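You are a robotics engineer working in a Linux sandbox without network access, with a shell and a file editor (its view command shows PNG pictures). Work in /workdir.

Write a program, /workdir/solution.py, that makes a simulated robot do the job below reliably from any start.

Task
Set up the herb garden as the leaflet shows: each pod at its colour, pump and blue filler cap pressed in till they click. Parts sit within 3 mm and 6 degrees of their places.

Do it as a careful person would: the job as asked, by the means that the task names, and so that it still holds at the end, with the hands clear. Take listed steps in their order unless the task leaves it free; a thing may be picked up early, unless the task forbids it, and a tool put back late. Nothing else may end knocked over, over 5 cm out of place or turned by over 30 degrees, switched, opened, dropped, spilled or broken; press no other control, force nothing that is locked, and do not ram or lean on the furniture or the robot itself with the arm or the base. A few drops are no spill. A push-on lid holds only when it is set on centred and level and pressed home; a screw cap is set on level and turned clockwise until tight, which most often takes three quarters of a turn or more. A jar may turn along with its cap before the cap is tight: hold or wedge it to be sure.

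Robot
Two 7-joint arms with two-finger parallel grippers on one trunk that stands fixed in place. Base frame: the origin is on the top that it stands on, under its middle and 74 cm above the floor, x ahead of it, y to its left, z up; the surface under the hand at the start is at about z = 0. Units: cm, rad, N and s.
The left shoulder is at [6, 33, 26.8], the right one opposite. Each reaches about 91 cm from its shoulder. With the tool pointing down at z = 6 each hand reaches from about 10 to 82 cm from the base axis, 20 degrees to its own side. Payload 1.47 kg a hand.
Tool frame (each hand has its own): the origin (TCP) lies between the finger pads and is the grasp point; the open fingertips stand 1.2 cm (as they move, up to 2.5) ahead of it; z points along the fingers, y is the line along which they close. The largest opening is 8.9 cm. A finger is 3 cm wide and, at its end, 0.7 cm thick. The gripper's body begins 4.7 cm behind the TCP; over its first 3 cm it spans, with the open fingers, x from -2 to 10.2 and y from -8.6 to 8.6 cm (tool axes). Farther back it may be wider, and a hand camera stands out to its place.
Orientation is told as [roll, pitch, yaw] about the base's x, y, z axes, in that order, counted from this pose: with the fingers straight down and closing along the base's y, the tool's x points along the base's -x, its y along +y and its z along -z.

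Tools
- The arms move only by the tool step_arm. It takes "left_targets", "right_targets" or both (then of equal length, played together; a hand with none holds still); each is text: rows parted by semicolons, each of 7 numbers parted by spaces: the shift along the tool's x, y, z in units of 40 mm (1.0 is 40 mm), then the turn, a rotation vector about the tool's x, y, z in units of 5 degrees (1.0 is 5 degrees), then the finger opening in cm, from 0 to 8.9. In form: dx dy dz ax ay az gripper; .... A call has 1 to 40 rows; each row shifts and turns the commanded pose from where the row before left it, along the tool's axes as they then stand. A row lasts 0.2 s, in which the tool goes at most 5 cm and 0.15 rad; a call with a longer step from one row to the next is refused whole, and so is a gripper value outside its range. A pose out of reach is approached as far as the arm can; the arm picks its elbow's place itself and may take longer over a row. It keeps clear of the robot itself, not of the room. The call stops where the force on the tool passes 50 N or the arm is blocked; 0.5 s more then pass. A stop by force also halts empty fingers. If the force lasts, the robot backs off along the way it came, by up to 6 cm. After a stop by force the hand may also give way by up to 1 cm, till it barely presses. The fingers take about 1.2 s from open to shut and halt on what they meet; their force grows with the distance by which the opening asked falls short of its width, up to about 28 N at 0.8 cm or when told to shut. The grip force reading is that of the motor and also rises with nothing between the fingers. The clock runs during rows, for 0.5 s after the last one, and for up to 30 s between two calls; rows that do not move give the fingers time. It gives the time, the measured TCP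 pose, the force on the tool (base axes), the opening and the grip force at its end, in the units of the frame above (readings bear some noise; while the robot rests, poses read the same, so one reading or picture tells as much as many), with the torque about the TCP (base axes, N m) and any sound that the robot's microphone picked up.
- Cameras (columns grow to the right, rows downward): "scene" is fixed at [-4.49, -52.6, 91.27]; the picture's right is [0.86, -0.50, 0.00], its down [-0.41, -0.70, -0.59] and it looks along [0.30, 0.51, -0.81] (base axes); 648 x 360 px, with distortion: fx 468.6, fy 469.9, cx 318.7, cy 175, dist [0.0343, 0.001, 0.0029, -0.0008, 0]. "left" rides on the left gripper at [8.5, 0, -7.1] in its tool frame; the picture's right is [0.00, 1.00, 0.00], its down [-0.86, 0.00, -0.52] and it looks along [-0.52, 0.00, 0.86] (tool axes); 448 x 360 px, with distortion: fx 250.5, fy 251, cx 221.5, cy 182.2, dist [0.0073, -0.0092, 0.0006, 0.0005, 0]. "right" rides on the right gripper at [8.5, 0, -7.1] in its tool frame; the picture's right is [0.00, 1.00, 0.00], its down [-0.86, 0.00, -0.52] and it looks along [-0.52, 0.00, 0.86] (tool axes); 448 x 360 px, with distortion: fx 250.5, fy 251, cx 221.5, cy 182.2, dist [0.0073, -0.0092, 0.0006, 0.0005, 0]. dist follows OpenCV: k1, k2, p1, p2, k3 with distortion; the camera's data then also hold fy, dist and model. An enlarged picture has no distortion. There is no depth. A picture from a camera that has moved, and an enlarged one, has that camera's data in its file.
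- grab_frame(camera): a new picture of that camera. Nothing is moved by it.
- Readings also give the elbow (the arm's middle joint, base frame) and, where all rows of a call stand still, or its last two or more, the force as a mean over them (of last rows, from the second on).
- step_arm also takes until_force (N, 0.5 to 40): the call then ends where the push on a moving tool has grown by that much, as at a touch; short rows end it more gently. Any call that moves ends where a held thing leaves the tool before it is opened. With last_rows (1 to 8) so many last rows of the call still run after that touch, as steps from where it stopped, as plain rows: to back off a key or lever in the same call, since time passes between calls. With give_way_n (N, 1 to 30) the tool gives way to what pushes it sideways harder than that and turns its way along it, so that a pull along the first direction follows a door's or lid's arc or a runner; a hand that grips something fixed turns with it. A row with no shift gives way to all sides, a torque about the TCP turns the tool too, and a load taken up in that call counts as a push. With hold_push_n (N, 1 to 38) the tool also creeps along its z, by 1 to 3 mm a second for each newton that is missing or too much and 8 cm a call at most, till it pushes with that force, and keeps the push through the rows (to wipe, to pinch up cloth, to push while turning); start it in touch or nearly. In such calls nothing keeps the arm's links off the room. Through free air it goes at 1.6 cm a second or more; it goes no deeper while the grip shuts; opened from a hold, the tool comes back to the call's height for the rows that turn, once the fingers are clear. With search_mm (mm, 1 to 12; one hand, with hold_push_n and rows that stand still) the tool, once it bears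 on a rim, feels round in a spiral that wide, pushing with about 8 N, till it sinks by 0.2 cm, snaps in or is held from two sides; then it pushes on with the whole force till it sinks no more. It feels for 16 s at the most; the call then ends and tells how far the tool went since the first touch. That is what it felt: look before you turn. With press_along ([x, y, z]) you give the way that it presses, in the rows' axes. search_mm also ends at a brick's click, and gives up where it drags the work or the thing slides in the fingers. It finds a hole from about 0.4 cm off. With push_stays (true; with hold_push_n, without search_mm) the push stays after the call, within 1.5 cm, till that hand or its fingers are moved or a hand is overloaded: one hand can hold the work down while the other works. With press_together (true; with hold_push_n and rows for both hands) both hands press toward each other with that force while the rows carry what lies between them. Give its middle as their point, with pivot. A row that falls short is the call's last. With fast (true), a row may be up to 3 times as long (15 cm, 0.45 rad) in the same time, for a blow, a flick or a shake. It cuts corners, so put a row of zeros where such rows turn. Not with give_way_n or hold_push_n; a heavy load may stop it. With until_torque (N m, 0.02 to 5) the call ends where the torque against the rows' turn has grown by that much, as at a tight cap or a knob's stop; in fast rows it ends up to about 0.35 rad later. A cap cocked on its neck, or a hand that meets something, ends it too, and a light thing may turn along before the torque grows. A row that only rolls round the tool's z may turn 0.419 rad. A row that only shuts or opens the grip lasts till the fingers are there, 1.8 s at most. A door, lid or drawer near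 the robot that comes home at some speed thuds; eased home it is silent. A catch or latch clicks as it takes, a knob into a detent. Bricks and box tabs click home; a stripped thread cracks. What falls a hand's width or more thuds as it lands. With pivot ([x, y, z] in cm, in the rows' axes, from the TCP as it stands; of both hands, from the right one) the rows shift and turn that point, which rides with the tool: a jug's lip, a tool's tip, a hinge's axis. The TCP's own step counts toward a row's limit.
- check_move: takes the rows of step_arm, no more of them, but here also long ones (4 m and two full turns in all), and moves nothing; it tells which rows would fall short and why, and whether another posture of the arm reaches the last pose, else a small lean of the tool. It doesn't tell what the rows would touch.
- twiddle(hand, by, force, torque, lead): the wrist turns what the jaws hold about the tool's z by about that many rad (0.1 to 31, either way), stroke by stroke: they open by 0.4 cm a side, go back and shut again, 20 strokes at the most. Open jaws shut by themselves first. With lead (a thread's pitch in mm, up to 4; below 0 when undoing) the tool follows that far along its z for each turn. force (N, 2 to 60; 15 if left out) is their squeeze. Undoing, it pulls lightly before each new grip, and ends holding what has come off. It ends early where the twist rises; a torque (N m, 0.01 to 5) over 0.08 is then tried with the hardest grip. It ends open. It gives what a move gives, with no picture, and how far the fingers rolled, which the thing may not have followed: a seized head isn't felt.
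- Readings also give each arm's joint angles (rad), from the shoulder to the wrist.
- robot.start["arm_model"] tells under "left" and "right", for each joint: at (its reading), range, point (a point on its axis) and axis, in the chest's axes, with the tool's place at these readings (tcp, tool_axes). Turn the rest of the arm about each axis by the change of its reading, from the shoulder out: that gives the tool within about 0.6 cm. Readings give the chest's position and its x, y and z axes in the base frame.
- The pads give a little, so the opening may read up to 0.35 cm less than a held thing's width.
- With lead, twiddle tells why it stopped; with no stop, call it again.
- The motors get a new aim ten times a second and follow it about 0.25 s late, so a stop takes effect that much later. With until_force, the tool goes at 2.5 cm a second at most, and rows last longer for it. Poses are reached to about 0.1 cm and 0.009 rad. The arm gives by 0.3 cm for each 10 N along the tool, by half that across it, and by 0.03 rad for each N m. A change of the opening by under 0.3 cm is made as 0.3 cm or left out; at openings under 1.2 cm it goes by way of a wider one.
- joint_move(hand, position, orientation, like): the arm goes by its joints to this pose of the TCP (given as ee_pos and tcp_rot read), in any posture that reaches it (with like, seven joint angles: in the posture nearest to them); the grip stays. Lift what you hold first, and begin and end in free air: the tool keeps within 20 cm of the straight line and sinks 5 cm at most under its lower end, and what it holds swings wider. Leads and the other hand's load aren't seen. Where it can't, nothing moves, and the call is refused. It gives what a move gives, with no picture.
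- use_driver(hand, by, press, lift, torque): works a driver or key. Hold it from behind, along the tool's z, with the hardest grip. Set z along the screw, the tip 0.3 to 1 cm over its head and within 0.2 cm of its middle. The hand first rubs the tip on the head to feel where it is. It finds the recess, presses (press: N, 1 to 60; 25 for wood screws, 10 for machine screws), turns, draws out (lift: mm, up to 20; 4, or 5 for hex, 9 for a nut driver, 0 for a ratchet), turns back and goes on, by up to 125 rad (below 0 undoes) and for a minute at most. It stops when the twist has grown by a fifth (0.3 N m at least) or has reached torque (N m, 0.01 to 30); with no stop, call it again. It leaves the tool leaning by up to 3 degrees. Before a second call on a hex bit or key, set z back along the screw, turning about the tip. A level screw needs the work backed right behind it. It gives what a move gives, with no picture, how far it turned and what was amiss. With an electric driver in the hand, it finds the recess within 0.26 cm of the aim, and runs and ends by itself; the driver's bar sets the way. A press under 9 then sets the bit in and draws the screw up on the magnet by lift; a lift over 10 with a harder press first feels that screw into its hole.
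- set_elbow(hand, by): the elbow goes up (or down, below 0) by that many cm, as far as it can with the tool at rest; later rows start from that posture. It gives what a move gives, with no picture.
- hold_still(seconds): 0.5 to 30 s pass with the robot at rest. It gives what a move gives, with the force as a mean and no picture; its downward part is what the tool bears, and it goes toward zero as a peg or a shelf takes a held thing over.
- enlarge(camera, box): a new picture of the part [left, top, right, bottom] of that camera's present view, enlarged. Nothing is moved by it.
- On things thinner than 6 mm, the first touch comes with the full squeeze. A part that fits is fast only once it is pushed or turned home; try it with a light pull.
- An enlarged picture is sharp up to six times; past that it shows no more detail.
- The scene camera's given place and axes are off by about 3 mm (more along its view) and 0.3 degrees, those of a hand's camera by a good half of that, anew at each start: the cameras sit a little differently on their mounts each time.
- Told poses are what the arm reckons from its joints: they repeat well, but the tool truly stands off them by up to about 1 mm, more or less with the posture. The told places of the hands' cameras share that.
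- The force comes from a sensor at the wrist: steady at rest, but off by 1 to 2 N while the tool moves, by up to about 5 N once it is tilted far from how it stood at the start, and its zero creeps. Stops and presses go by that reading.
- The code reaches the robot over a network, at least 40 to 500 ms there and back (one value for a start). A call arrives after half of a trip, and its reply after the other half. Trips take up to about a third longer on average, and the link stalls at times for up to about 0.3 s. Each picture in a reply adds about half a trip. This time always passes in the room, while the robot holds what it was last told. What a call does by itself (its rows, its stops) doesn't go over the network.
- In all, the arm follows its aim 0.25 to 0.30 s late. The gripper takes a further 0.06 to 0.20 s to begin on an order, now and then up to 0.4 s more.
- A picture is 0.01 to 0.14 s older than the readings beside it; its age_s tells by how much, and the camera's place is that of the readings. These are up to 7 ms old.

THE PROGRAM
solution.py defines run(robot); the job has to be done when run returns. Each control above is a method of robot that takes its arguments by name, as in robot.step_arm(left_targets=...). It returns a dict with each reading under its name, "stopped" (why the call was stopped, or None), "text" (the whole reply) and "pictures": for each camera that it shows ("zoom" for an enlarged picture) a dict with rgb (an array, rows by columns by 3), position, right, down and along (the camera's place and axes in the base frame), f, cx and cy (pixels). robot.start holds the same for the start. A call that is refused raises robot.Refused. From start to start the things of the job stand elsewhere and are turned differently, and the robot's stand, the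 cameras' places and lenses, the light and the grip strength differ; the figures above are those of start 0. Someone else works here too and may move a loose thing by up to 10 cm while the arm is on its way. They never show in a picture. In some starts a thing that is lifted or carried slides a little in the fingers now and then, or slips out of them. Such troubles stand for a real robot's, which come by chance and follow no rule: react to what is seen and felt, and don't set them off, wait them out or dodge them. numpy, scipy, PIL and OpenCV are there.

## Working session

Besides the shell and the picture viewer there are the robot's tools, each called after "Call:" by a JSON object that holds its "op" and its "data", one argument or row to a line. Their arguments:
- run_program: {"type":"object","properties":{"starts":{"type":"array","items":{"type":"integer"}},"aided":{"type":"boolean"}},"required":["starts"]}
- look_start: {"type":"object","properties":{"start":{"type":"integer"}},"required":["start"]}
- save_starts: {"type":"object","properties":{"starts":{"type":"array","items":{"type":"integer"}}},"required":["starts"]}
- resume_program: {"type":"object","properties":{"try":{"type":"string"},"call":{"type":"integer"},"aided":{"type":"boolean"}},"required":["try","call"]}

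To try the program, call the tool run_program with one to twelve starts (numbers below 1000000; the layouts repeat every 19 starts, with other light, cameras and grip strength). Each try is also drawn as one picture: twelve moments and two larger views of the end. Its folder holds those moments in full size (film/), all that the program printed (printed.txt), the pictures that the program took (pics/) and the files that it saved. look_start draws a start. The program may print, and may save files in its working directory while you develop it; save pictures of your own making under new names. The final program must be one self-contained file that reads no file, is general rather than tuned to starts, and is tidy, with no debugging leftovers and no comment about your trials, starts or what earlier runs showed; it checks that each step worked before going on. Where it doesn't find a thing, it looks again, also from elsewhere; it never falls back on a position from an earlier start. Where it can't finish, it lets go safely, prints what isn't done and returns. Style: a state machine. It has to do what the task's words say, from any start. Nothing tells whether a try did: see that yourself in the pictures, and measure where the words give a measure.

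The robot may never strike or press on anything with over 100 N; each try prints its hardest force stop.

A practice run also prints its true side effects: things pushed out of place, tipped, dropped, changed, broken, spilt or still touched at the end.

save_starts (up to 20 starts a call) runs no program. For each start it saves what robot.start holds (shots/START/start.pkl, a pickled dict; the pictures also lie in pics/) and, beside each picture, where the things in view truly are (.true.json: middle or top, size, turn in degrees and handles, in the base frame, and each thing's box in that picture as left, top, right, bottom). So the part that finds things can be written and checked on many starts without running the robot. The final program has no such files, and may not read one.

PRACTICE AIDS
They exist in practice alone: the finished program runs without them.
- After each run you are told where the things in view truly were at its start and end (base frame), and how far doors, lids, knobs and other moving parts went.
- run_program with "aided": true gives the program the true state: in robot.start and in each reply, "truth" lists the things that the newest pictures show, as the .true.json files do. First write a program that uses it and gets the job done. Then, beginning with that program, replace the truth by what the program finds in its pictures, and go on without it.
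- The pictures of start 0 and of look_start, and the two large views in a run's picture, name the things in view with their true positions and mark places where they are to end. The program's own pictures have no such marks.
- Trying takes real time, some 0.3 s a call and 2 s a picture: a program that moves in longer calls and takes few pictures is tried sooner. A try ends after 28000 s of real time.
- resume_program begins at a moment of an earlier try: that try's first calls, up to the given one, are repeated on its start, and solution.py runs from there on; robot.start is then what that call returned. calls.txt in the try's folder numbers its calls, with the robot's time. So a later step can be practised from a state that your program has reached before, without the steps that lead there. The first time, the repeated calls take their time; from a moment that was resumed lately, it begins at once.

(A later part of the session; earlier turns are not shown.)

```bash
cd /workdir/dev; ls; wc -l src/*; cat build.sh; cat src/a_geom.py src/b_arm.py
```

```text
base.py
build.sh
e1.py
e2.py
e3.py
e4.py
mont.py
src
tools.py
vt.py
x_common.py
   82 src/a_geom.py
   86 src/b_arm.py
  314 src/c_shapes.py
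  292 src/d_vision.py
  259 src/e_things.py
 1033 total
#!/bin/bash
# build.sh [dev files...]  : src a..d + given files ; with no args all of src
cd /workdir/dev
if [ $# -eq 0 ]; then cat src/*.py > ../solution.py; else cat "$@" > ../solution.py; fi
python -m py_compile ../solution.py && wc -l ../solution.py
import enum
import functools
import heapq
import itertools

import cv2
import numpy as np
from scipy.spatial.transform import Rotation


# ---------------------------------------------------------------- geometry

UP = np.array([0.0, 0.0, 1.0])
TOOL_DOWN = np.diag([-1.0, 1.0, -1.0])


def unit(v):
    return v / np.maximum(np.linalg.norm(v, axis=-1, keepdims=True), 1e-9)


def wrap(angle):
    return (angle + np.pi) % (2 * np.pi) - np.pi


def turn(vector):
    return Rotation.from_rotvec(vector).as_matrix()


def turn_vector(matrix):
    return Rotation.from_matrix(matrix).as_rotvec()


def turn_between(a, b):
    """The smallest rotation that takes direction a to direction b."""
    axis = np.cross(a, b)
    return turn(unit(axis) * np.arctan2(np.linalg.norm(axis), a @ b))


def frame(position=(0, 0, 0), axes=np.eye(3)):
    pose = np.eye(4)
    pose[:3, :3], pose[:3, 3] = axes, position
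    return pose


def upright(position, yaw=0.0):
    return frame(position, turn(UP * yaw))


def shifted(pose, shift):
    return frame(shift) @ pose


def carry(pose, points):
    return np.asarray(points, float) @ pose[:3, :3].T + pose[:3, 3]


inverse = np.linalg.inv


def split(axes):
    """Yaw and lean (a level rotation vector, applied after the yaw) of a frame."""
    lean = turn_between(UP, axes[:, 2])
    level = lean.T @ axes
    return np.arctan2(level[1, 0], level[0, 0]), turn_vector(lean)


def tilt_of(pose):
    return np.arccos(np.clip(pose[2, 2], -1, 1))


def tool_axes(yaw, pitch=0.0, roll=0.0):
    """Axes of a downward tool; a positive pitch lifts its camera's side."""
    return Rotation.from_euler("xyz", [roll, pitch, yaw]).as_matrix() @ TOOL_DOWN


def apart(a, b):
    """The distance and the angle between two poses."""
    return np.linalg.norm(a[:3, 3] - b[:3, 3]), np.arccos(np.clip(((a[:3, :3] * b[:3, :3]).sum() - 1) / 2, -1, 1))


def levelled(pose):
    return upright(pose[:3, 3], split(pose[:3, :3])[0])


# ---------------------------------------------------------------- the arms

OPEN = 8.9


class Trouble(Exception):
    """A step did not go as planned; it may be tried again."""


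class Arm:
    """Moves one hand along straight lines and keeps its last readings."""

    def __init__(self, robot, side):
        self.robot, self.side = robot, side
        self.base = np.array(robot.start["arm_model"][side]["point"][0]) * [1, 1, 0]
        self.outward = np.sign(self.base[1])
        self.opening = OPEN
        self.read(robot.start)

    def read(self, reply):
        self.reply = reply
        self.pose = frame(reply[self.side + "_ee_pos"], tool_axes(*reply[self.side + "_tcp_rot"][::-1]))
        self.gap = reply[self.side + "_finger_gap"]
        self.force = np.array(reply[self.side + "_force"])
        self.wrist = reply[self.side + "_joint angles"][6]
        return reply

    def bearing(self, position):
        x, y = (position - self.base)[:2]
        return np.arctan2(y, x)

    def twist(self, pose):
        """The wrist's turn at a pose: 0 with the camera pointing away from the arm's base."""
        yaw, _ = split(pose[:3, :3] @ TOOL_DOWN)
        return wrap(yaw - self.bearing(carry(pose, [0, 0, -24])) - np.pi)

    def swing(self, start, goal):
        """Poses from start to goal that turn the hand the way its wrist allows."""
        (yaw0, lean0), (yaw1, lean1) = split(start[:3, :3] @ TOOL_DOWN), split(goal[:3, :3] @ TOOL_DOWN)
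        twist = self.twist(start)
        if np.allclose(start[:3, :3], self.pose[:3, :3], atol=0.3):
            twist = self.outward * self.wrist + wrap(twist - self.outward * self.wrist)
        sweep = self.twist(goal) - twist + self.bearing(goal[:3, 3]) - self.bearing(start[:3, 3])
        sweep += wrap(yaw1 - yaw0 - sweep)
        count = int(max(abs(sweep), np.linalg.norm(lean1 - lean0)) / 0.4) + 1
        return [frame(start[:3, 3] + s * (goal[:3, 3] - start[:3, 3]),
                      turn(lean0 + s * (lean1 - lean0)) @ tool_axes(yaw0 + s * sweep))
                for s in np.arange(1, count + 1) / count]

    def rows(self, way, stride, angle):
        rows, here = [], self.pose
        for goal in way:
            shift, spin = goal[:3, 3] - here[:3, 3], turn_vector(here[:3, :3].T @ goal[:3, :3])
            count = int(max(np.linalg.norm(shift) / stride, np.linalg.norm(spin) / angle)) + 1
            for k in range(count):
                axes = here[:3, :3] @ turn(spin * k / count)
                row = [*(axes.T @ shift / count / 4), *(np.degrees(spin) / count / 5), self.opening]
                rows.append(" ".join(f"{v:.5f}" for v in row))
            here = goal
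        return rows

    def send(self, rows, **options):
        for k in range(0, len(rows), 40):
            reply = self.read(self.robot.step_arm(**{self.side + "_targets": ";".join(rows[k:k + 40])}, **options))
            if reply["stopped"]:
                break
        return reply

    def reaches(self, way):
        try:
            reply = self.robot.check_move(**{self.side + "_targets": ";".join(self.rows(way, 200, 3))})
        except self.robot.Refused:
            return False
        return "fall short" not in reply["text"]

    def follow(self, way, stride=4.0, **options):
        return self.send(self.rows(way, stride, 0.14), **options)

    def rest(self, count=1):
        return [f"0 0 0 0 0 0 {self.opening:.3f}"] * count

    def set_opening(self, opening):
        self.opening = float(np.clip(opening, 0, OPEN))
        return self.send(self.rest())
```

```bash
cd /workdir/dev; cat src/c_shapes.py
```

```text
# ---------------------------------------------------------------- shapes of the things

MOST_PLANES = 14


def span(half, middle=0.0):
    return middle - half, middle + half


def grid(xs, ys, zs):
    return np.stack(np.meshgrid(xs, ys, zs, indexing="ij"), 3).reshape(-1, 3).astype(float)


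def spaced(a, b, step):
    count = max(int(np.linalg.norm(np.subtract(b, a)) / step), 2)
    return np.linspace(a, b, 2 * count + 1)[1::2]


def circle(radius, z, count, centre=(0, 0)):
    angles = np.arange(count) * 2 * np.pi / count
    return np.stack([centre[0] + radius * np.cos(angles), centre[1] + radius * np.sin(angles), np.full(count, z)], 1)


def corners(points):
    return grid(*zip(points.min(0), points.max(0)))


def heights(planes, points):
    """How far the points are outside the solids' faces: an array of faces by solids by points."""
    faces = planes.transpose(1, 0, 2).reshape(-1, 4).astype(np.float32)
    return (faces[:, :3] @ points.T.astype(np.float32) + faces[:, 3:]).reshape(MOST_PLANES, len(planes), len(points))


class Shape:
    """A thing as convex solids, with the edges and the colours that a camera sees on it."""

    def __init__(self, step=0.3, clear=False):
        self.step, self.clear = step, clear
        self.planes = np.zeros((0, MOST_PLANES, 4))
        self.skin = np.zeros((0, 3))
        self.hulls = []
        self.points, self.tangents = np.zeros((0, 3)), np.zeros((0, 3))
        self.patches = {}

    def solid(self, planes, skin, hull):
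        padding = np.tile(planes[-1], (MOST_PLANES - len(planes), 1))
        self.planes = np.concatenate([self.planes, [np.vstack([planes, padding])]])
        self.skin = np.vstack([self.skin, skin])
        if hull is not None:
            self.hulls.append(hull)
        return self

    def box(self, xs, ys, zs, bevel=0.0, outline=True):
        low, high = np.array([xs, ys, zs], float).T
        planes = np.vstack([np.c_[np.eye(3), -high], np.c_[-np.eye(3), low]])
        counts = np.ceil((high - low) / (2.5 * self.step)).astype(int) + 1
        points = grid(*map(np.linspace, low, high, counts))
        skin = points[(np.isclose(points, low) | np.isclose(points, high)).any(1)]
        signs = np.array(list(itertools.product((-1, 1), repeat=3)))
        ball = unit(np.array([p for p in itertools.product((0, 1), repeat=3) if any(p)], float))
        hull = (low + high) / 2 + signs[:, None] * ((high - low) / 2 - bevel + bevel * ball)
        return self.solid(planes, skin, hull.reshape(-1, 3) if outline else None)

    def turned(self, profile, centre=(0, 0), outline=True):
        """A convex solid of revolution through the (radius, z) pairs of the profile."""
        radii, heights = np.array(profile, float).T
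        slope = (radii[-1] - radii[0]) / (heights[-1] - heights[0]) if len(profile) == 2 else 0.0
        foot = radii[0] if len(profile) == 2 else radii.max()
        sides = circle(1, -slope, MOST_PLANES - 2)
        offsets = slope * heights[0] - 0.97 * foot - sides[:, :2] @ centre
        planes = np.vstack([np.c_[sides, offsets], [0, 0, 1, -heights[-1]], [0, 0, -1, heights[0]]])
        skin = [circle(np.interp(z, heights, radii), z, 16, centre) for z in np.linspace(heights[0], heights[-1], 4)]
        hull = np.vstack([circle(r, z, 36, centre) for r, z in profile])
        return self.solid(planes, np.vstack(skin), hull if outline else None)

    def edge(self, points, tangents):
        self.points = np.vstack([self.points, points])
        self.tangents = np.vstack([self.tangents, unit(np.broadcast_to(tangents, np.shape(points)))])
        return self

    def line(self, a, b, step=None):
        return self.edge(spaced(a, b, step or self.step), np.subtract(b, a))

    def rectangle(self, xs, ys, z, step=None):
        corners = [(xs[0], ys[0], z), (xs[1], ys[0], z), (xs[1], ys[1], z), (xs[0], ys[1], z)]
        for a, b in zip(corners, corners[1:] + corners[:1]):
            self.line(a, b, step)
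        return self

    def ring(self, radius, z, centre=(0, 0), step=None):
        count = max(int(2 * np.pi * radius / (step or self.step)), 8)
        return self.edge(circle(radius, z, count, centre), np.cross(UP, circle(1, 0, count)))

    def patch(self, colour, points):
        self.patches[colour] = np.vstack([self.patches.get(colour, np.zeros((0, 3))), points])
        return self

    def fill(self, other, pose=np.eye(4)):
        """Take in the solids of another shape."""
        self.planes = np.concatenate([self.planes, other.planes @ inverse(pose)])
        return self

    def add(self, other, pose=np.eye(4)):
        self.fill(other, pose)
        self.skin = np.vstack([self.skin, carry(pose, other.skin)])
        self.hulls += [carry(pose, hull) for hull in other.hulls]
        self.edge(carry(pose, other.points), other.tangents @ pose[:3, :3].T)
        for colour, points in other.patches.items():
            self.patch(colour, carry(pose, points))
        return self

    def near(self, points, reach):
        """The solids that may come within reach of what the points enclose."""
        return self.planes[heights(self.planes, points).min(2).max(0) < reach]

    def distances(self, points, reach):
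        """How near the points come to each solid that is within reach; below 0 inside it."""
        gaps = heights(self.near(corners(points), reach), points).max(0).min(1)
        return gaps[gaps < reach]

    def hides(self, points, eye, margin):
        """Which points the solids, grown by the margin, hide from the eye."""
        if self.clear or not len(self.planes) or not len(points):
            return np.zeros(len(points), bool)
        planes = self.near(np.vstack([corners(points), eye]), margin) if len(self.planes) > 8 else self.planes
        start = heights(planes, points) - margin
        slope = heights(planes, eye[None]) - margin - start
        crossing = -start / np.where(slope == 0, 1e-9, slope)
        enters = np.where(slope < 0, crossing, 0).max(0, initial=0)
        leaves = np.where(slope >= 0, crossing, 1).min(0, initial=1)
        return (enters < leaves).any(0)


BOARD_TOP = 0.8
TANK_TOP = 7.2
SEAT = (0.0, 1.8, 0.7)
PUMP_TOP = 4.05
SOCKET_Y = 6.2
TENON = 2.4
POST_LENGTH = 14.4
DECK_TOP = 0.4
HOLES = {"green": (-8.7, -1.6), "purple": (-2.9, -1.6), "yellow": (2.9, -1.6), "red": (8.7, -1.6)}
FILLER = (8.7, 2.7)
HANDLE_Y = 2.4
BASKET = 2.7
FLANGE_TOP = 3.66
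PLUG = 0.58
LAMP_Y = -7.8
POST_HOLDER = (8.1, -2.5, BOARD_TOP)
HOOD_TO_BOARD = (0, 2.8, 0)
POD_HOLDERS = (-10.5, -4.9, 0.7, 6.3)
POD_ROW = 7.5
LEAFLET_LEAN = frame([0, 0, 0.6], turn(UP * -np.pi / 2) @ turn([np.radians(60), 0, 0]))


def tank_shape():
    """Origin under the middle of the trough; the post's socket is toward +y."""
    shape = Shape(0.8)
    for side in (-1, 1):
        shape.box(span(12), span(0.2, side * 4.8), (0, TANK_TOP), outline=False)
        shape.box(span(0.2, side * 11.8), span(5), (0, TANK_TOP), outline=False)
    shape.box(span(12), span(5), (0, 0.4), outline=False)
    shape.box(span(1.7), span(1.2, SOCKET_Y), (0, TANK_TOP), outline=False)
    shape.hulls.append(Shape().box(span(12), span(5), (0, TANK_TOP), bevel=0.1).hulls[0])
    shape.rectangle(span(12), span(5), TANK_TOP).rectangle(span(11.62), span(4.62), TANK_TOP)
    shape.rectangle(span(1.7), span(1.2, SOCKET_Y), TANK_TOP, 0.3)
    shape.rectangle(span(1.14), span(0.64, SOCKET_Y), TANK_TOP, 0.2)
    shape.rectangle(span(2.45), span(1.85, SEAT[1]), 1.1, 0.4).rectangle(span(2.05), span(1.45, SEAT[1]), 1.1, 0.4)
    shape.patch("white", grid(np.linspace(-11, 11, 8), (-4.8, 4.8), TANK_TOP))
    return shape.patch("white", grid((-1.4, -0.5, 0.5, 1.4), (5.3, 7.1), TANK_TOP))


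def pump_shape():
    shape = Shape().box(span(2), span(1.4), (0, PUMP_TOP), outline=False)
    shape.rectangle(span(2), span(1.4), 0).rectangle(span(2), span(1.4), PUMP_TOP)
    shape.turned([(0.28, PUMP_TOP), (0.28, 5.2)]).ring(0.5, 4.25, step=0.2)
    for x, y, _ in grid((-2, 2), (-1.4, 1.4), 0):
        shape.line((x, y, 0), (x, y, PUMP_TOP))
    for x, y, _ in grid(np.add.outer(np.linspace(-1.2, 1.2, 7), (-0.08, 0.08)).ravel(), (-1.4, 1.4), 0):
        shape.line((x, y, 1.2), (x, y, 3.0), 0.9)
    shape.patch("grey", grid((-1.6, 0, 1.6), (-1.41, 1.41), (0.5, 3.6)))
    shape.patch("grey", grid((-2.01, 2.01), (-0.8, 0.8), (0.8, 2.2, 3.6)))
    shape.patch("grey", grid((-1.5, 1.5), (-0.8, 0.8), (-0.01, PUMP_TOP + 0.01)))
    return shape.patch("blue", np.vstack([circle(0.29, 4.5, 6), circle(0.29, 4.9, 6), circle(0.4, 4.26, 6)]))


def deck_shape():
    """Origin on the underside of the plate, where it meets the tank's rim."""
    shape = Shape(0.6).box(span(12), span(5), (0, DECK_TOP))
    shape.box(span(11.5), span(4.5), (-0.7, 0), outline=False)
    shape.box(span(2.8), span(0.6, HANDLE_Y), (DECK_TOP, 2.8), outline=False)
    shape.ring(1.0, DECK_TOP, FILLER, 0.3)
    for colour, (x, y) in HOLES.items():
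        shape.ring(2.08, DECK_TOP, (x, y), 0.4).ring(1.63, DECK_TOP, (x, y), 0.4)
        shape.rectangle(span(2.3, x), (-4.92, -3.76), DECK_TOP)
        shape.patch(colour, circle(1.83, DECK_TOP, 10, (x, y)))
    return shape.patch("grey", grid((-11, -8, -5, 5, 6.5, 11), (1.5, 4.2), DECK_TOP))


def pod_shape(colour):
    shape = Shape().turned([(1.06, 0), (1.55, BASKET)]).turned([(2, BASKET), (2, FLANGE_TOP)]).ring(2, FLANGE_TOP)
    shape.turned([(1.46, FLANGE_TOP), (1.46, 4.3)]).ring(1.46, 4.3).ring(1.23, 4.3)
    return shape.patch(colour, np.vstack([circle(1.8, 3.71, 12), circle(1.38, 4.31, 8), circle(2.0, 3.2, 12)]))


def cone_shape():
    shape = Shape().turned([(0.75, 0), (1.16, 4.6)]).ring(0.24, 4.6).ring(1.16, 4.6)
    return shape.patch("peat", np.vstack([circle(0.75, 4.61, 10), circle(1.12, 3.6, 8), circle(0.98, 1.8, 8)]))


def dome_shape():
    shape = Shape(clear=True).turned([(1.97, 0), (1.97, 1.8), (1.67, 2.5), (1.15, 2.9), (0.3, 3.0)])
    shape.ring(1.74, 0, step=0.5).ring(1.8, 2.27, step=0.5)
    return shape.patch("glass", np.vstack([circle(1.2, 2.7, 10), circle(0.6, 2.2, 6), circle(1.2, 1.2, 10)]))


def cap_shape():
    shape = Shape(0.2).turned([(0.94, 0), (0.94, PLUG)]).turned([(1.41, PLUG), (1.41, 1.8), (1.35, 1.92)]).ring(1.36, 1.92, step=0.4)
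    return shape.patch("blue", np.vstack([circle(0.8, 1.93, 8), circle(1.42, 1.3, 12), circle(0.6, -0.01, 6)]))


def post_shape():
    shoulder = POST_LENGTH - TENON
    shape = Shape(0.4).box(span(1.4), span(0.9), (TENON, shoulder), bevel=0.1)
    shape.box(span(1.1), span(0.6), (0, TENON)).box(span(1.1), span(0.6), (shoulder, POST_LENGTH))
    shape.rectangle(span(1.4), span(0.9), shoulder)
    shape.patch("grey", grid((-0.6, 0.6), (-0.61, 0.61), (1.2, POST_LENGTH - 1.2)))
    return shape.patch("grey", grid((-0.6, 0, 0.6), 0, POST_LENGTH + 0.01))


def hood_shape():
    """Origin under the middle of its socket; the lamp lies toward -y."""
    shape = Shape(0.5).box(span(10), span(2, LAMP_Y), (0, 1.5), bevel=0.35)
    shape.box(span(1.3), (LAMP_Y + 1.9, -1.1), (0, 1.6), bevel=0.15).box(span(1.7), span(1.2), (0, 2.9), bevel=0.1)
    for x in np.multiply.outer((-1, 1), np.add.outer(3.5 + 0.7 * np.arange(8), (-0.1, 0.1))).ravel():
        shape.line((x, LAMP_Y - 1.2, 1.5), (x, LAMP_Y + 1.2, 1.5), 1.2)
    shape.rectangle(span(1.65), span(1.15), 2.9, 0.4)
    shape.patch("white", grid((-9.3, -2, 0, 2, 9.3), (LAMP_Y - 1, LAMP_Y + 1), 1.51))
    return shape.patch("white", np.vstack([grid(0, (-5, -3), 1.61), grid((-1, 1), 0, 2.91)]))


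def pod_board_shape():
    """The board with the holders for the pods, the cones and the cap."""
    shape = Shape(1.0).box(span(13.45), span(11.45), (0, BOARD_TOP))
    holders = [((x, y), radius, top) for x in POD_HOLDERS for y, radius, top in ((POD_ROW, 1.95, 3.6), (0, 1.35, 2.4))]
    for centre, radius, top in holders + [((11, -3.8), 1.35, 1.5)]:
        shape.turned([(radius, BOARD_TOP), (radius, top)], centre, outline=False).ring(radius - 0.4, top, centre, 0.5)
    return shape.patch("board", grid(np.linspace(-12.6, 12.6, 7), (-10.6, -3.5, 3.5, 10.6), BOARD_TOP))


def lamp_board_shape():
    """The board with the rests for the deck and the hood, and the holder for the post."""
    shape = Shape(1.0).box(span(13.45), span(13.45), (0, BOARD_TOP))
    shape.box(span(1.7, POST_HOLDER[0]), span(1.2, POST_HOLDER[1]), (BOARD_TOP, 3.2))
    for x in (-5.8, 5.8):
        shape.box(span(0.4, x), (4.5, 11.5), (BOARD_TOP, 1.7), outline=False)
        shape.box(span(0.4, x * 1.17), (-13, -8.2), (BOARD_TOP, 1.5), outline=False)
    return shape.patch("board", grid((-12.6, 12.6), np.linspace(-12.6, 12.6, 7), BOARD_TOP))


def leaflet_shape():
    """Origin under the middle of its lower edge; it leans back toward +x."""
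    sheet = Shape(1.5).box(span(21), (0, 29.7), (-0.5, 0), outline=False).rectangle(span(21), (0, 29.7), 0)
    for y in (9.5, 18.3):
        sheet.line((-20, y, 0), (20, y, 0))
    sheet.patch("white", np.vstack([grid(np.linspace(-20.5, 20.5, 12), (0.4, 9), 0), grid((-20.5, 20.5), (3, 6, 12, 15), 0)]))
    return Shape(1.5).add(sheet, LEAFLET_LEAN).box((8, 16), span(21), (0, 13), outline=False)


def stand_shape(bases):
    """The robot's own feet: those of its arms and that of the camera mast between them."""
    shape = Shape(1.0).box((-15, 7), span(5.5), (0, 24), outline=False)
    for base in bases:
        shape.turned([(6.6, 0), (6.6, 1.5)], base[:2], outline=False).turned([(4.8, 0), (4.8, 30)], base[:2], outline=False)
    return shape


def finger_outline(gap, pivot):
    """The edges of the open fingers that the hand's camera sees against the table."""
    shape = Shape(0.1)
    shape.skin = pivot[None]
    for line in (((1.066, -0.009, 1.075), (-0.934, -0.009, 1.075)), ((-1.335, -0.007, 0.62), (-1.335, -0.007, -2.38)),
                 ((1.538, 0.3, 1.144), (1.538, 0.6, 1.144)), ((1.534, 0.8, 0.91), (1.534, 0.8, 0.21)),
                 ((1.635, 0.81, -0.98), (1.635, 0.81, -2.28))):
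        for side in (-1, 1):
            ends = np.add(line, [0, gap / 2, 0]) * [1, side, 1]
            shape.line(*ends, min(0.1, np.linalg.norm(ends[1] - ends[0]) / 8))
    return shape


def finger_tip(gap):
    """How far the fingertips stand ahead of the TCP; the linkage draws them back as it opens."""
    return np.interp(gap, (0, 2, 4, 6, 7.5, 8.9), (2.5, 2.55, 2.45, 2.15, 1.75, 1.2))


@functools.cache
def fingers_shape(gap):
    shape, tip = Shape(0.2), finger_tip(gap)
    for side in (-1, 1):
        for half_width, inner, outer, low, high in ((1.5, 0, 0.7, 3.7, 0), (1.5, 0.7, 1.4, 5, 1.1),
                                                    (1.3, 0, 2.2, 6, 4), (0.8, 0, 4.6, 8.5, 5.5)):
            ys = sorted((side * (gap / 2 + inner), side * (gap / 2 + outer)))
            shape.box(span(half_width), ys, (tip - low, tip - high), outline=False)
    return shape


@functools.cache
def hand_skin(gap):
    """Points on the fingers, the gripper's body, its camera and the wrist, in the tool's frame."""
    body = Shape(0.45).box(span(2.7), span(5.6), (-9, -4.4)).box(span(4.1), span(5.6), (-15.5, -8.7))
    body.box((7.2, 11), span(1.8), (-10, -6)).box((3, 8), span(1), (-13, -8.6)).turned([(5.8, -30), (5.8, -15.5)])
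    return np.vstack([fingers_shape(gap).skin, body.skin])
```

```bash
cd /workdir/dev; cat src/d_vision.py
```

```text
# ---------------------------------------------------------------- seeing

# Ranges of warmth (log red/blue), greenness (log green over the other two) and brightness.
COLOURS = {
    "green": ((-0.3, 0.42), (0.12, 2), (15, 255)),
    "purple": ((-0.6, 0.28), (-2, -0.11), (12, 255)),
    "yellow": ((0.36, 3), (0.11, 2), (25, 255)),
    "red": ((0.33, 3), (-2, -0.13), (15, 255)),
    "blue": ((-3, -0.25), (-0.2, 0.6), (8, 255)),
    "white": ((-0.2, 0.27), (-0.08, 0.08), (105, 300)),
    "glass": ((-0.2, 0.24), (-0.01, 0.13), (45, 300)),
    "grey": ((-0.22, 0.2), (-0.08, 0.08), (-50, 190)),
    "peat": ((0.15, 0.8), (-0.12, 0.03), (-50, 92)),
    "table": ((0.17, 0.8), (-0.03, 0.08), (15, 230)),
    "board": ((0.2, 0.58), (0.0, 0.12), (70, 300)),
}
COLOUR_SOFTNESS = (0.04, 0.015, 7.0)
ANGLE_BINS = 12


def sample(image, pixels):
    pixels = pixels.astype(np.float32).reshape(-1, pixels.shape[-2], 2)
    return cv2.remap(image, pixels, None, cv2.INTER_LINEAR)


def white_balance(rgb):
    """Gains that take the cast out of a picture of the table, whose least warm things are white or grey."""
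    pixels = rgb[::4, ::4].reshape(-1, 3).astype(float)
    logs = np.log(pixels[(pixels.mean(1) > 70) & (pixels.max(1) < 250)] + 8)
    warmth = logs[:, 0] - logs[:, 2]
    coolest = logs[warmth <= np.percentile(warmth, 15)]
    cast = np.median(coolest - coolest.mean(1, keepdims=True), 0) - [0.02, 0.0, -0.02]
    return np.exp(-cast)


class View:
    """A picture without distortion, the place it was taken from, and what stood in its way."""

    def __init__(self, rgb, camera, focal, centre, blockers):
        self.rgb, self.camera, self.focal, self.centre = rgb, camera, focal, np.array(centre)
        self.hand = self.blockers = blockers
        self.eye = camera[:3, 3]
        self.size = np.array(rgb.shape[1::-1])
        self.likeness, self.smaller = {}, {}
        lab = cv2.GaussianBlur(cv2.cvtColor(rgb.astype(np.float32) / 255, cv2.COLOR_RGB2Lab), (0, 0), 0.9)
        gain = 50 / (cv2.GaussianBlur(lab[..., :1], (0, 0), 4)[..., None] + 15) * [1, 1.6, 1.6]
        dx, dy = (cv2.Sobel(lab, cv2.CV_32F, *order) / 8 * gain for order in ((1, 0), (0, 1)))
        self.structure = np.stack([(dx * dx).sum(2), (dx * dy).sum(2), (dy * dy).sum(2)], 2).astype(np.float32)
        self.grain = 0.5 + 1.5 * np.sqrt(np.percentile(self.structure[..., 0] + self.structure[..., 2], 35))

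    def reduced(self, factor):
        level = round(4 * np.log2(max(factor, 1)))
        if level not in self.smaller:
            size = np.round(self.size / 2 ** (level / 4)).astype(int)
            scale = size / self.size
            self.smaller[level] = View(cv2.resize(self.rgb, tuple(size), interpolation=cv2.INTER_AREA), self.camera,
                                       self.focal * scale.mean(), (self.centre + 0.5) * scale - 0.5, self.hand)
        return self.smaller[level]

    def edge_maps(self):
        angles = np.arange(ANGLE_BINS) * np.pi / ANGLE_BINS
        return [self.clearness(self.edge_strength(self.structure, np.cos(a), np.sin(a)) / 2).astype(np.float32) for a in angles]

    def project(self, points):
        local = (points - self.eye) @ self.camera[:3, :3]
        depth = np.maximum(local[..., 2:], 1e-3)
        return self.centre + self.focal * local[..., :2] / depth, depth[..., 0]

    def point_at(self, pixels, z):
        rays = (pixels - self.centre) / self.focal @ self.camera[:3, :2].T + self.camera[:3, 2]
        return self.eye + rays * (z - self.eye[2]) / np.minimum(rays[..., 2:], -1e-3)

    def shows(self, points):
        pixels, _ = self.project(points)
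        shown = ((pixels > 2) & (pixels < self.size - 3)).all(1)
        nearer = points[shown] + 0.4 * unit(self.eye - points[shown])
        shown[shown] = ~self.blockers.hides(nearer, self.eye, 0.06)
        return shown

    def colour(self, name):
        """How well each pixel matches a colour, from 0 to 1."""
        if name not in self.likeness:
            smooth = cv2.GaussianBlur(self.rgb.astype(np.float32), (0, 0), 0.8)
            red, green, blue = np.moveaxis(np.log(smooth + 8), 2, 0)
            like = 1.0
            for value, (low, high), soft in zip((red - blue, green - (red + blue) / 2, smooth.mean(2)),
                                                COLOURS[name], COLOUR_SOFTNESS):
                like = like * (0.5 + 0.5 * np.tanh(np.minimum(value - low, high - value) / soft / 2))
            self.likeness[name] = like.astype(np.float32)
        return self.likeness[name]

    def edge_strength(self, structure, nx, ny):
        """How strongly the picture changes along a normal and not across it."""
        xx, xy, yy = np.moveaxis(structure, -1, 0)
        along = np.maximum(xx * nx * nx + 2 * xy * nx * ny + yy * ny * ny, 0)
        return np.maximum(np.sqrt(along) - np.sqrt(np.maximum(xx + yy - along, 0)), 0)

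    def clearness(self, strength):
        return strength ** 2 / (strength ** 2 + self.grain ** 2)


def edges_seen(shape, pose, view):
    """Points on the shape's lines and outlines that it turns to the camera, with their normals in the picture."""
    points, tangents = [shape.points], [shape.tangents]
    for hull in shape.hulls:
        pixels, _ = view.project(carry(pose, hull))
        loop = hull[cv2.convexHull(pixels.astype(np.float32), returnPoints=False)[:, 0]]
        sides = np.roll(loop, -1, 0) - loop
        lengths = np.linalg.norm(sides, axis=1)
        ends = np.cumsum(lengths)
        marks = np.arange(shape.step / 2, ends[-1], shape.step)
        k = np.searchsorted(ends, marks)
        points.append(loop[k] + sides[k] * (1 - (ends[k] - marks) / lengths[k])[:, None])
        tangents.append(unit(sides[k]))
    points, tangents = np.vstack(points), np.vstack(tangents)
    facing = ~shape.hides(points, carry(inverse(pose), view.eye), -0.07)
    points, tangents = carry(pose, points[facing]), tangents[facing] @ pose[:3, :3].T
    pixels, depth = view.project(points)
    along = (view.project(points + 0.01 * tangents)[0] - pixels) * depth[:, None] / view.focal / 0.01
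    keep = np.linalg.norm(along, axis=1) > 0.25
    return points[keep], unit(along[keep][:, ::-1] * [1, -1])


def patches_seen(shape, pose, view):
    eye = carry(inverse(pose), view.eye)
    return {colour: carry(pose, points[~shape.hides(points, eye, -0.07)]) for colour, points in shape.patches.items()}


def match(shape, poses, view, reach, count):
    """Slide the shape, from each pose, up to reach cm over the picture; return the best placings."""
    pixel_size = np.linalg.norm(poses[0][:3, 3] - view.eye) / view.focal
    small = view.reduced(max(0.45 * shape.step, 0.14) / pixel_size)
    margin = int(reach / pixel_size * small.focal / view.focal) + 1
    layers = small.edge_maps + [small.colour(colour) for colour in shape.patches]
    outline = small.project(np.vstack([carry(pose, corners(shape.skin)) for pose in poses]))[0]
    low = np.maximum(outline.min(0) - 2, -margin).astype(int) - margin
    size = np.maximum(np.minimum(outline.max(0) + 3, small.size + margin).astype(int) + margin - low, 2 * margin + 1)
    layers = np.array([cv2.warpAffine(layer, np.c_[np.eye(2), -low], tuple(size), flags=cv2.INTER_NEAREST) for layer in layers])
    windows = np.lib.stride_tricks.sliding_window_view(layers, (2 * margin + 1,) * 2, axis=(1, 2))

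    def mean_over(points, layer):
        corner = np.round(small.project(points)[0]).astype(int) - margin - low
        inside = ((corner >= 0) & (corner < size - 2 * margin)).all(1)
        layer = np.broadcast_to(layer, len(points))
        return windows[layer[inside], corner[inside, 1], corner[inside, 0]].sum(0) / max(len(points), 1)

    found = []
    for pose in poses:
        points, normals = edges_seen(shape, pose, small)
        bins = np.round(np.arctan2(normals[:, 1], normals[:, 0]) / np.pi * ANGLE_BINS).astype(int) % ANGLE_BINS
        score = mean_over(points, bins)
        for k, points in enumerate(patches_seen(shape, pose, small).values()):
            score = score + 0.5 * mean_over(points, ANGLE_BINS + k) / len(shape.patches)
        row, column = np.unravel_index(score.argmax(), score.shape)
        middle = carry(pose, shape.skin.mean(0))
        moved = small.point_at(small.project(middle)[0] + [column - margin, row - margin], middle[2])
        found.append((score[row, column], shifted(pose, moved - middle)))
    return [pose for _, pose in sorted(found, key=lambda pair: -pair[0])[:count]]


def edge_offsets(shape, pose, view, spread):
    """For each visible edge point: where it is, how it bears on the picture, how far off an edge lies, how surely."""
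    points, normals = edges_seen(shape, pose, view)
    shown = view.shows(points)
    points, normals = points[shown], normals[shown]
    if not len(points):
        return points, points, np.zeros(0), np.zeros(0)
    pixels, depth = view.project(points)
    pixel_size = depth[:, None] / view.focal
    spread = np.maximum(spread, 0.8 * pixel_size)
    reach = int(np.median(2.5 * spread / pixel_size)) + 2
    steps = np.arange(-reach, reach + 1)
    structure = sample(view.structure, pixels[:, None] + steps[:, None] * normals[:, None])
    strength = view.edge_strength(structure, normals[:, :1], normals[:, 1:])
    before, here, after = strength[:, :-2], strength[:, 1:-1], strength[:, 2:]
    peaks = (here > before) & (here >= after)
    offsets = (steps[1:-1] + peaks * (after - before) / np.maximum(4 * here - 2 * before - 2 * after, 1e-6)) * pixel_size
    weights = peaks * view.clearness(here) * np.exp(-0.5 * (offsets / spread) ** 2)
    pulls = weights * np.sqrt(here) + 1e-9
    slant = ((pixels - view.centre) * normals).sum(1) / view.focal
    bearing = np.c_[normals, -slant] @ view.camera[:3, :3].T
    return points, bearing, (pulls * offsets).sum(1) / pulls.sum(1), weights.max(1)


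def refine(shape, pose, views, doubt, axes=np.eye(3), spreads=(0.25, 0.15, 0.1, 0.06, 0.04, 0.03)):
    """Pull the pose onto the edges in the views. doubt: how far it may shift (cm) and turn (rad) along the axes."""
    local_middle = shape.skin.mean(0)
    basis = np.kron(np.eye(2), axes)
    stiffness = basis @ np.diag(1 / np.square(doubt)) @ basis.T
    start = pose
    for spread in np.repeat(spreads, 2):
        middle = carry(pose, local_middle)
        gone = np.r_[middle - carry(start, local_middle), turn_vector(pose[:3, :3] @ start[:3, :3].T)]
        normal, pull = stiffness.copy(), -stiffness @ gone
        for view in views:
            points, bearing, offsets, weights = edge_offsets(shape, pose, view, spread)
            jacobian = np.c_[bearing, np.cross(points - middle, bearing)]
            weights = weights * min(1, 40 / max(len(points), 1)) / (0.03 + 0.3 * spread) ** 2
            normal += jacobian.T @ (jacobian * weights[:, None])
            pull += jacobian.T @ (offsets * weights)
        step = np.linalg.solve(normal, pull)
        pose = frame(middle + step[:3], turn(step[3:])) @ frame(-middle) @ pose
    return pose


def rate(shape, pose, views):
    """The share of the visible edges that the views bear out, and how well the colours agree."""
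    edges = np.concatenate([edge_offsets(shape, pose, view, 0.06)[3] for view in views])
    colours = {}
    for view in views:
        for colour, points in patches_seen(shape, pose, view).items():
            points = points[view.shows(points)]
            if len(points):
                colours.setdefault(colour, []).extend(sample(view.colour(colour), view.project(points)[0])[0])
    return edges.sum() / max(len(edges), 20), np.mean([np.mean(v) for v in colours.values()] or [0])


def colour_around(shape, pose, view, colour):
    """How well the colour matches at places just outside the shape's outline."""
    pixels, depth = view.project(carry(pose, shape.skin))
    middle = pixels.mean(0)
    ways = circle(1, 0, 20)[:, :2]
    around = pixels[((pixels - middle) @ ways.T).argmax(0)] + ways * 0.5 * view.focal / depth.mean()
    around = around[view.shows(view.point_at(around, pose[2, 3]))]
    return sample(view.colour(colour), around)[0] if len(around) else np.zeros(0)


def share_shown(shape, pose, view):
    return view.shows(edges_seen(shape, pose, view)[0]).mean()


def camera_of(picture):
    axes = np.array([picture["right"], picture["down"], picture["along"]], float).T
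    return frame(picture["position"], Rotation.from_matrix(axes).as_matrix())


class Eye:
    """A hand's camera. Its first wide view tells it how it sits on the hand and what is white."""

    def __init__(self, arm):
        picture = arm.robot.start["pictures"][arm.side]
        self.arm, self.gains = arm, None
        self.mount = self.told_mount = inverse(arm.pose) @ camera_of(picture)
        self.focal, self.centre = picture["f"], np.array([picture["cx"], picture["cy"]])
        self.size = np.array(picture["rgb"].shape[1::-1])

    def enlarge(self, low, high):
        box = [int(v) for v in (*low, *high)]
        picture = self.arm.robot.enlarge(camera=self.arm.side, box=box)["pictures"]["zoom"]
        self.arm.pose = camera_of(picture) @ inverse(self.told_mount)
        return picture["rgb"].astype(np.float32), picture["f"], np.array([picture["cx"], picture["cy"]]) - 0.5

    def view(self, rgb, focal, centre):
        fingers = Shape().fill(fingers_shape(round(self.arm.gap, 1)), self.arm.pose)
        return View(np.clip(rgb * self.gains, 0, 255).astype(np.uint8), self.arm.pose @ self.mount, focal, centre, fingers)

    def close_view(self, points, margin):
        """An enlarged view of the points, with a margin in cm around them."""
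        local = carry(inverse(self.arm.pose @ self.mount), points)
        depth = np.maximum(local[:, 2:], 4)
        low = np.maximum((self.centre + self.focal * (local[:, :2] - margin) / depth).min(0), 0)
        high = np.minimum((self.centre + self.focal * (local[:, :2] + margin) / depth).max(0), self.size)
        half = self.size / 2 * np.clip(((high - low) / self.size).max(), 0.2, 1)
        middle = np.clip((low + high) / 2, half, self.size - half)
        return self.view(*self.enlarge(middle - half, middle + half))

    def wide_view(self):
        """The whole field at twice the sharpness, put together from its four quarters."""
        focal, centre, tile = 2 * self.focal, 2 * self.centre, self.size // 2 + 4
        whole = np.zeros((*2 * self.size[::-1], 3), np.float32)
        for corner in itertools.product(*zip((0, 0), self.size - tile)):
            rgb, tile_focal, tile_centre = self.enlarge(corner, corner + tile)
            scale, part = focal / tile_focal, np.zeros_like(whole)
            cv2.warpAffine(rgb + 1, np.c_[scale * np.eye(2), centre - scale * tile_centre], tuple(2 * self.size), part,
                           cv2.INTER_CUBIC, cv2.BORDER_TRANSPARENT)
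            shared = (part[..., 0] > 0) & (whole[..., 0] > 0)
            if shared.any():
                part *= whole[shared].sum(0) / part[shared].sum(0)
            whole = np.where(part > 0, part, whole)
        if self.gains is None:
            self.gains = white_balance(whole)
            self.take_bearings(self.view(whole, focal, centre))
        return self.view(whole, focal, centre)

    def take_bearings(self, view):
        view.blockers = Shape()
        seen = refine(finger_outline(self.arm.gap, self.mount[:3, 3]), self.arm.pose, [view],
                      (0.12, 0.12, 0.3, 0.003, 0.003, 0.003), view.camera[:3, :3], (0.25, 0.15, 0.08, 0.04, 0.02))
        self.mount = inverse(seen) @ view.camera
```

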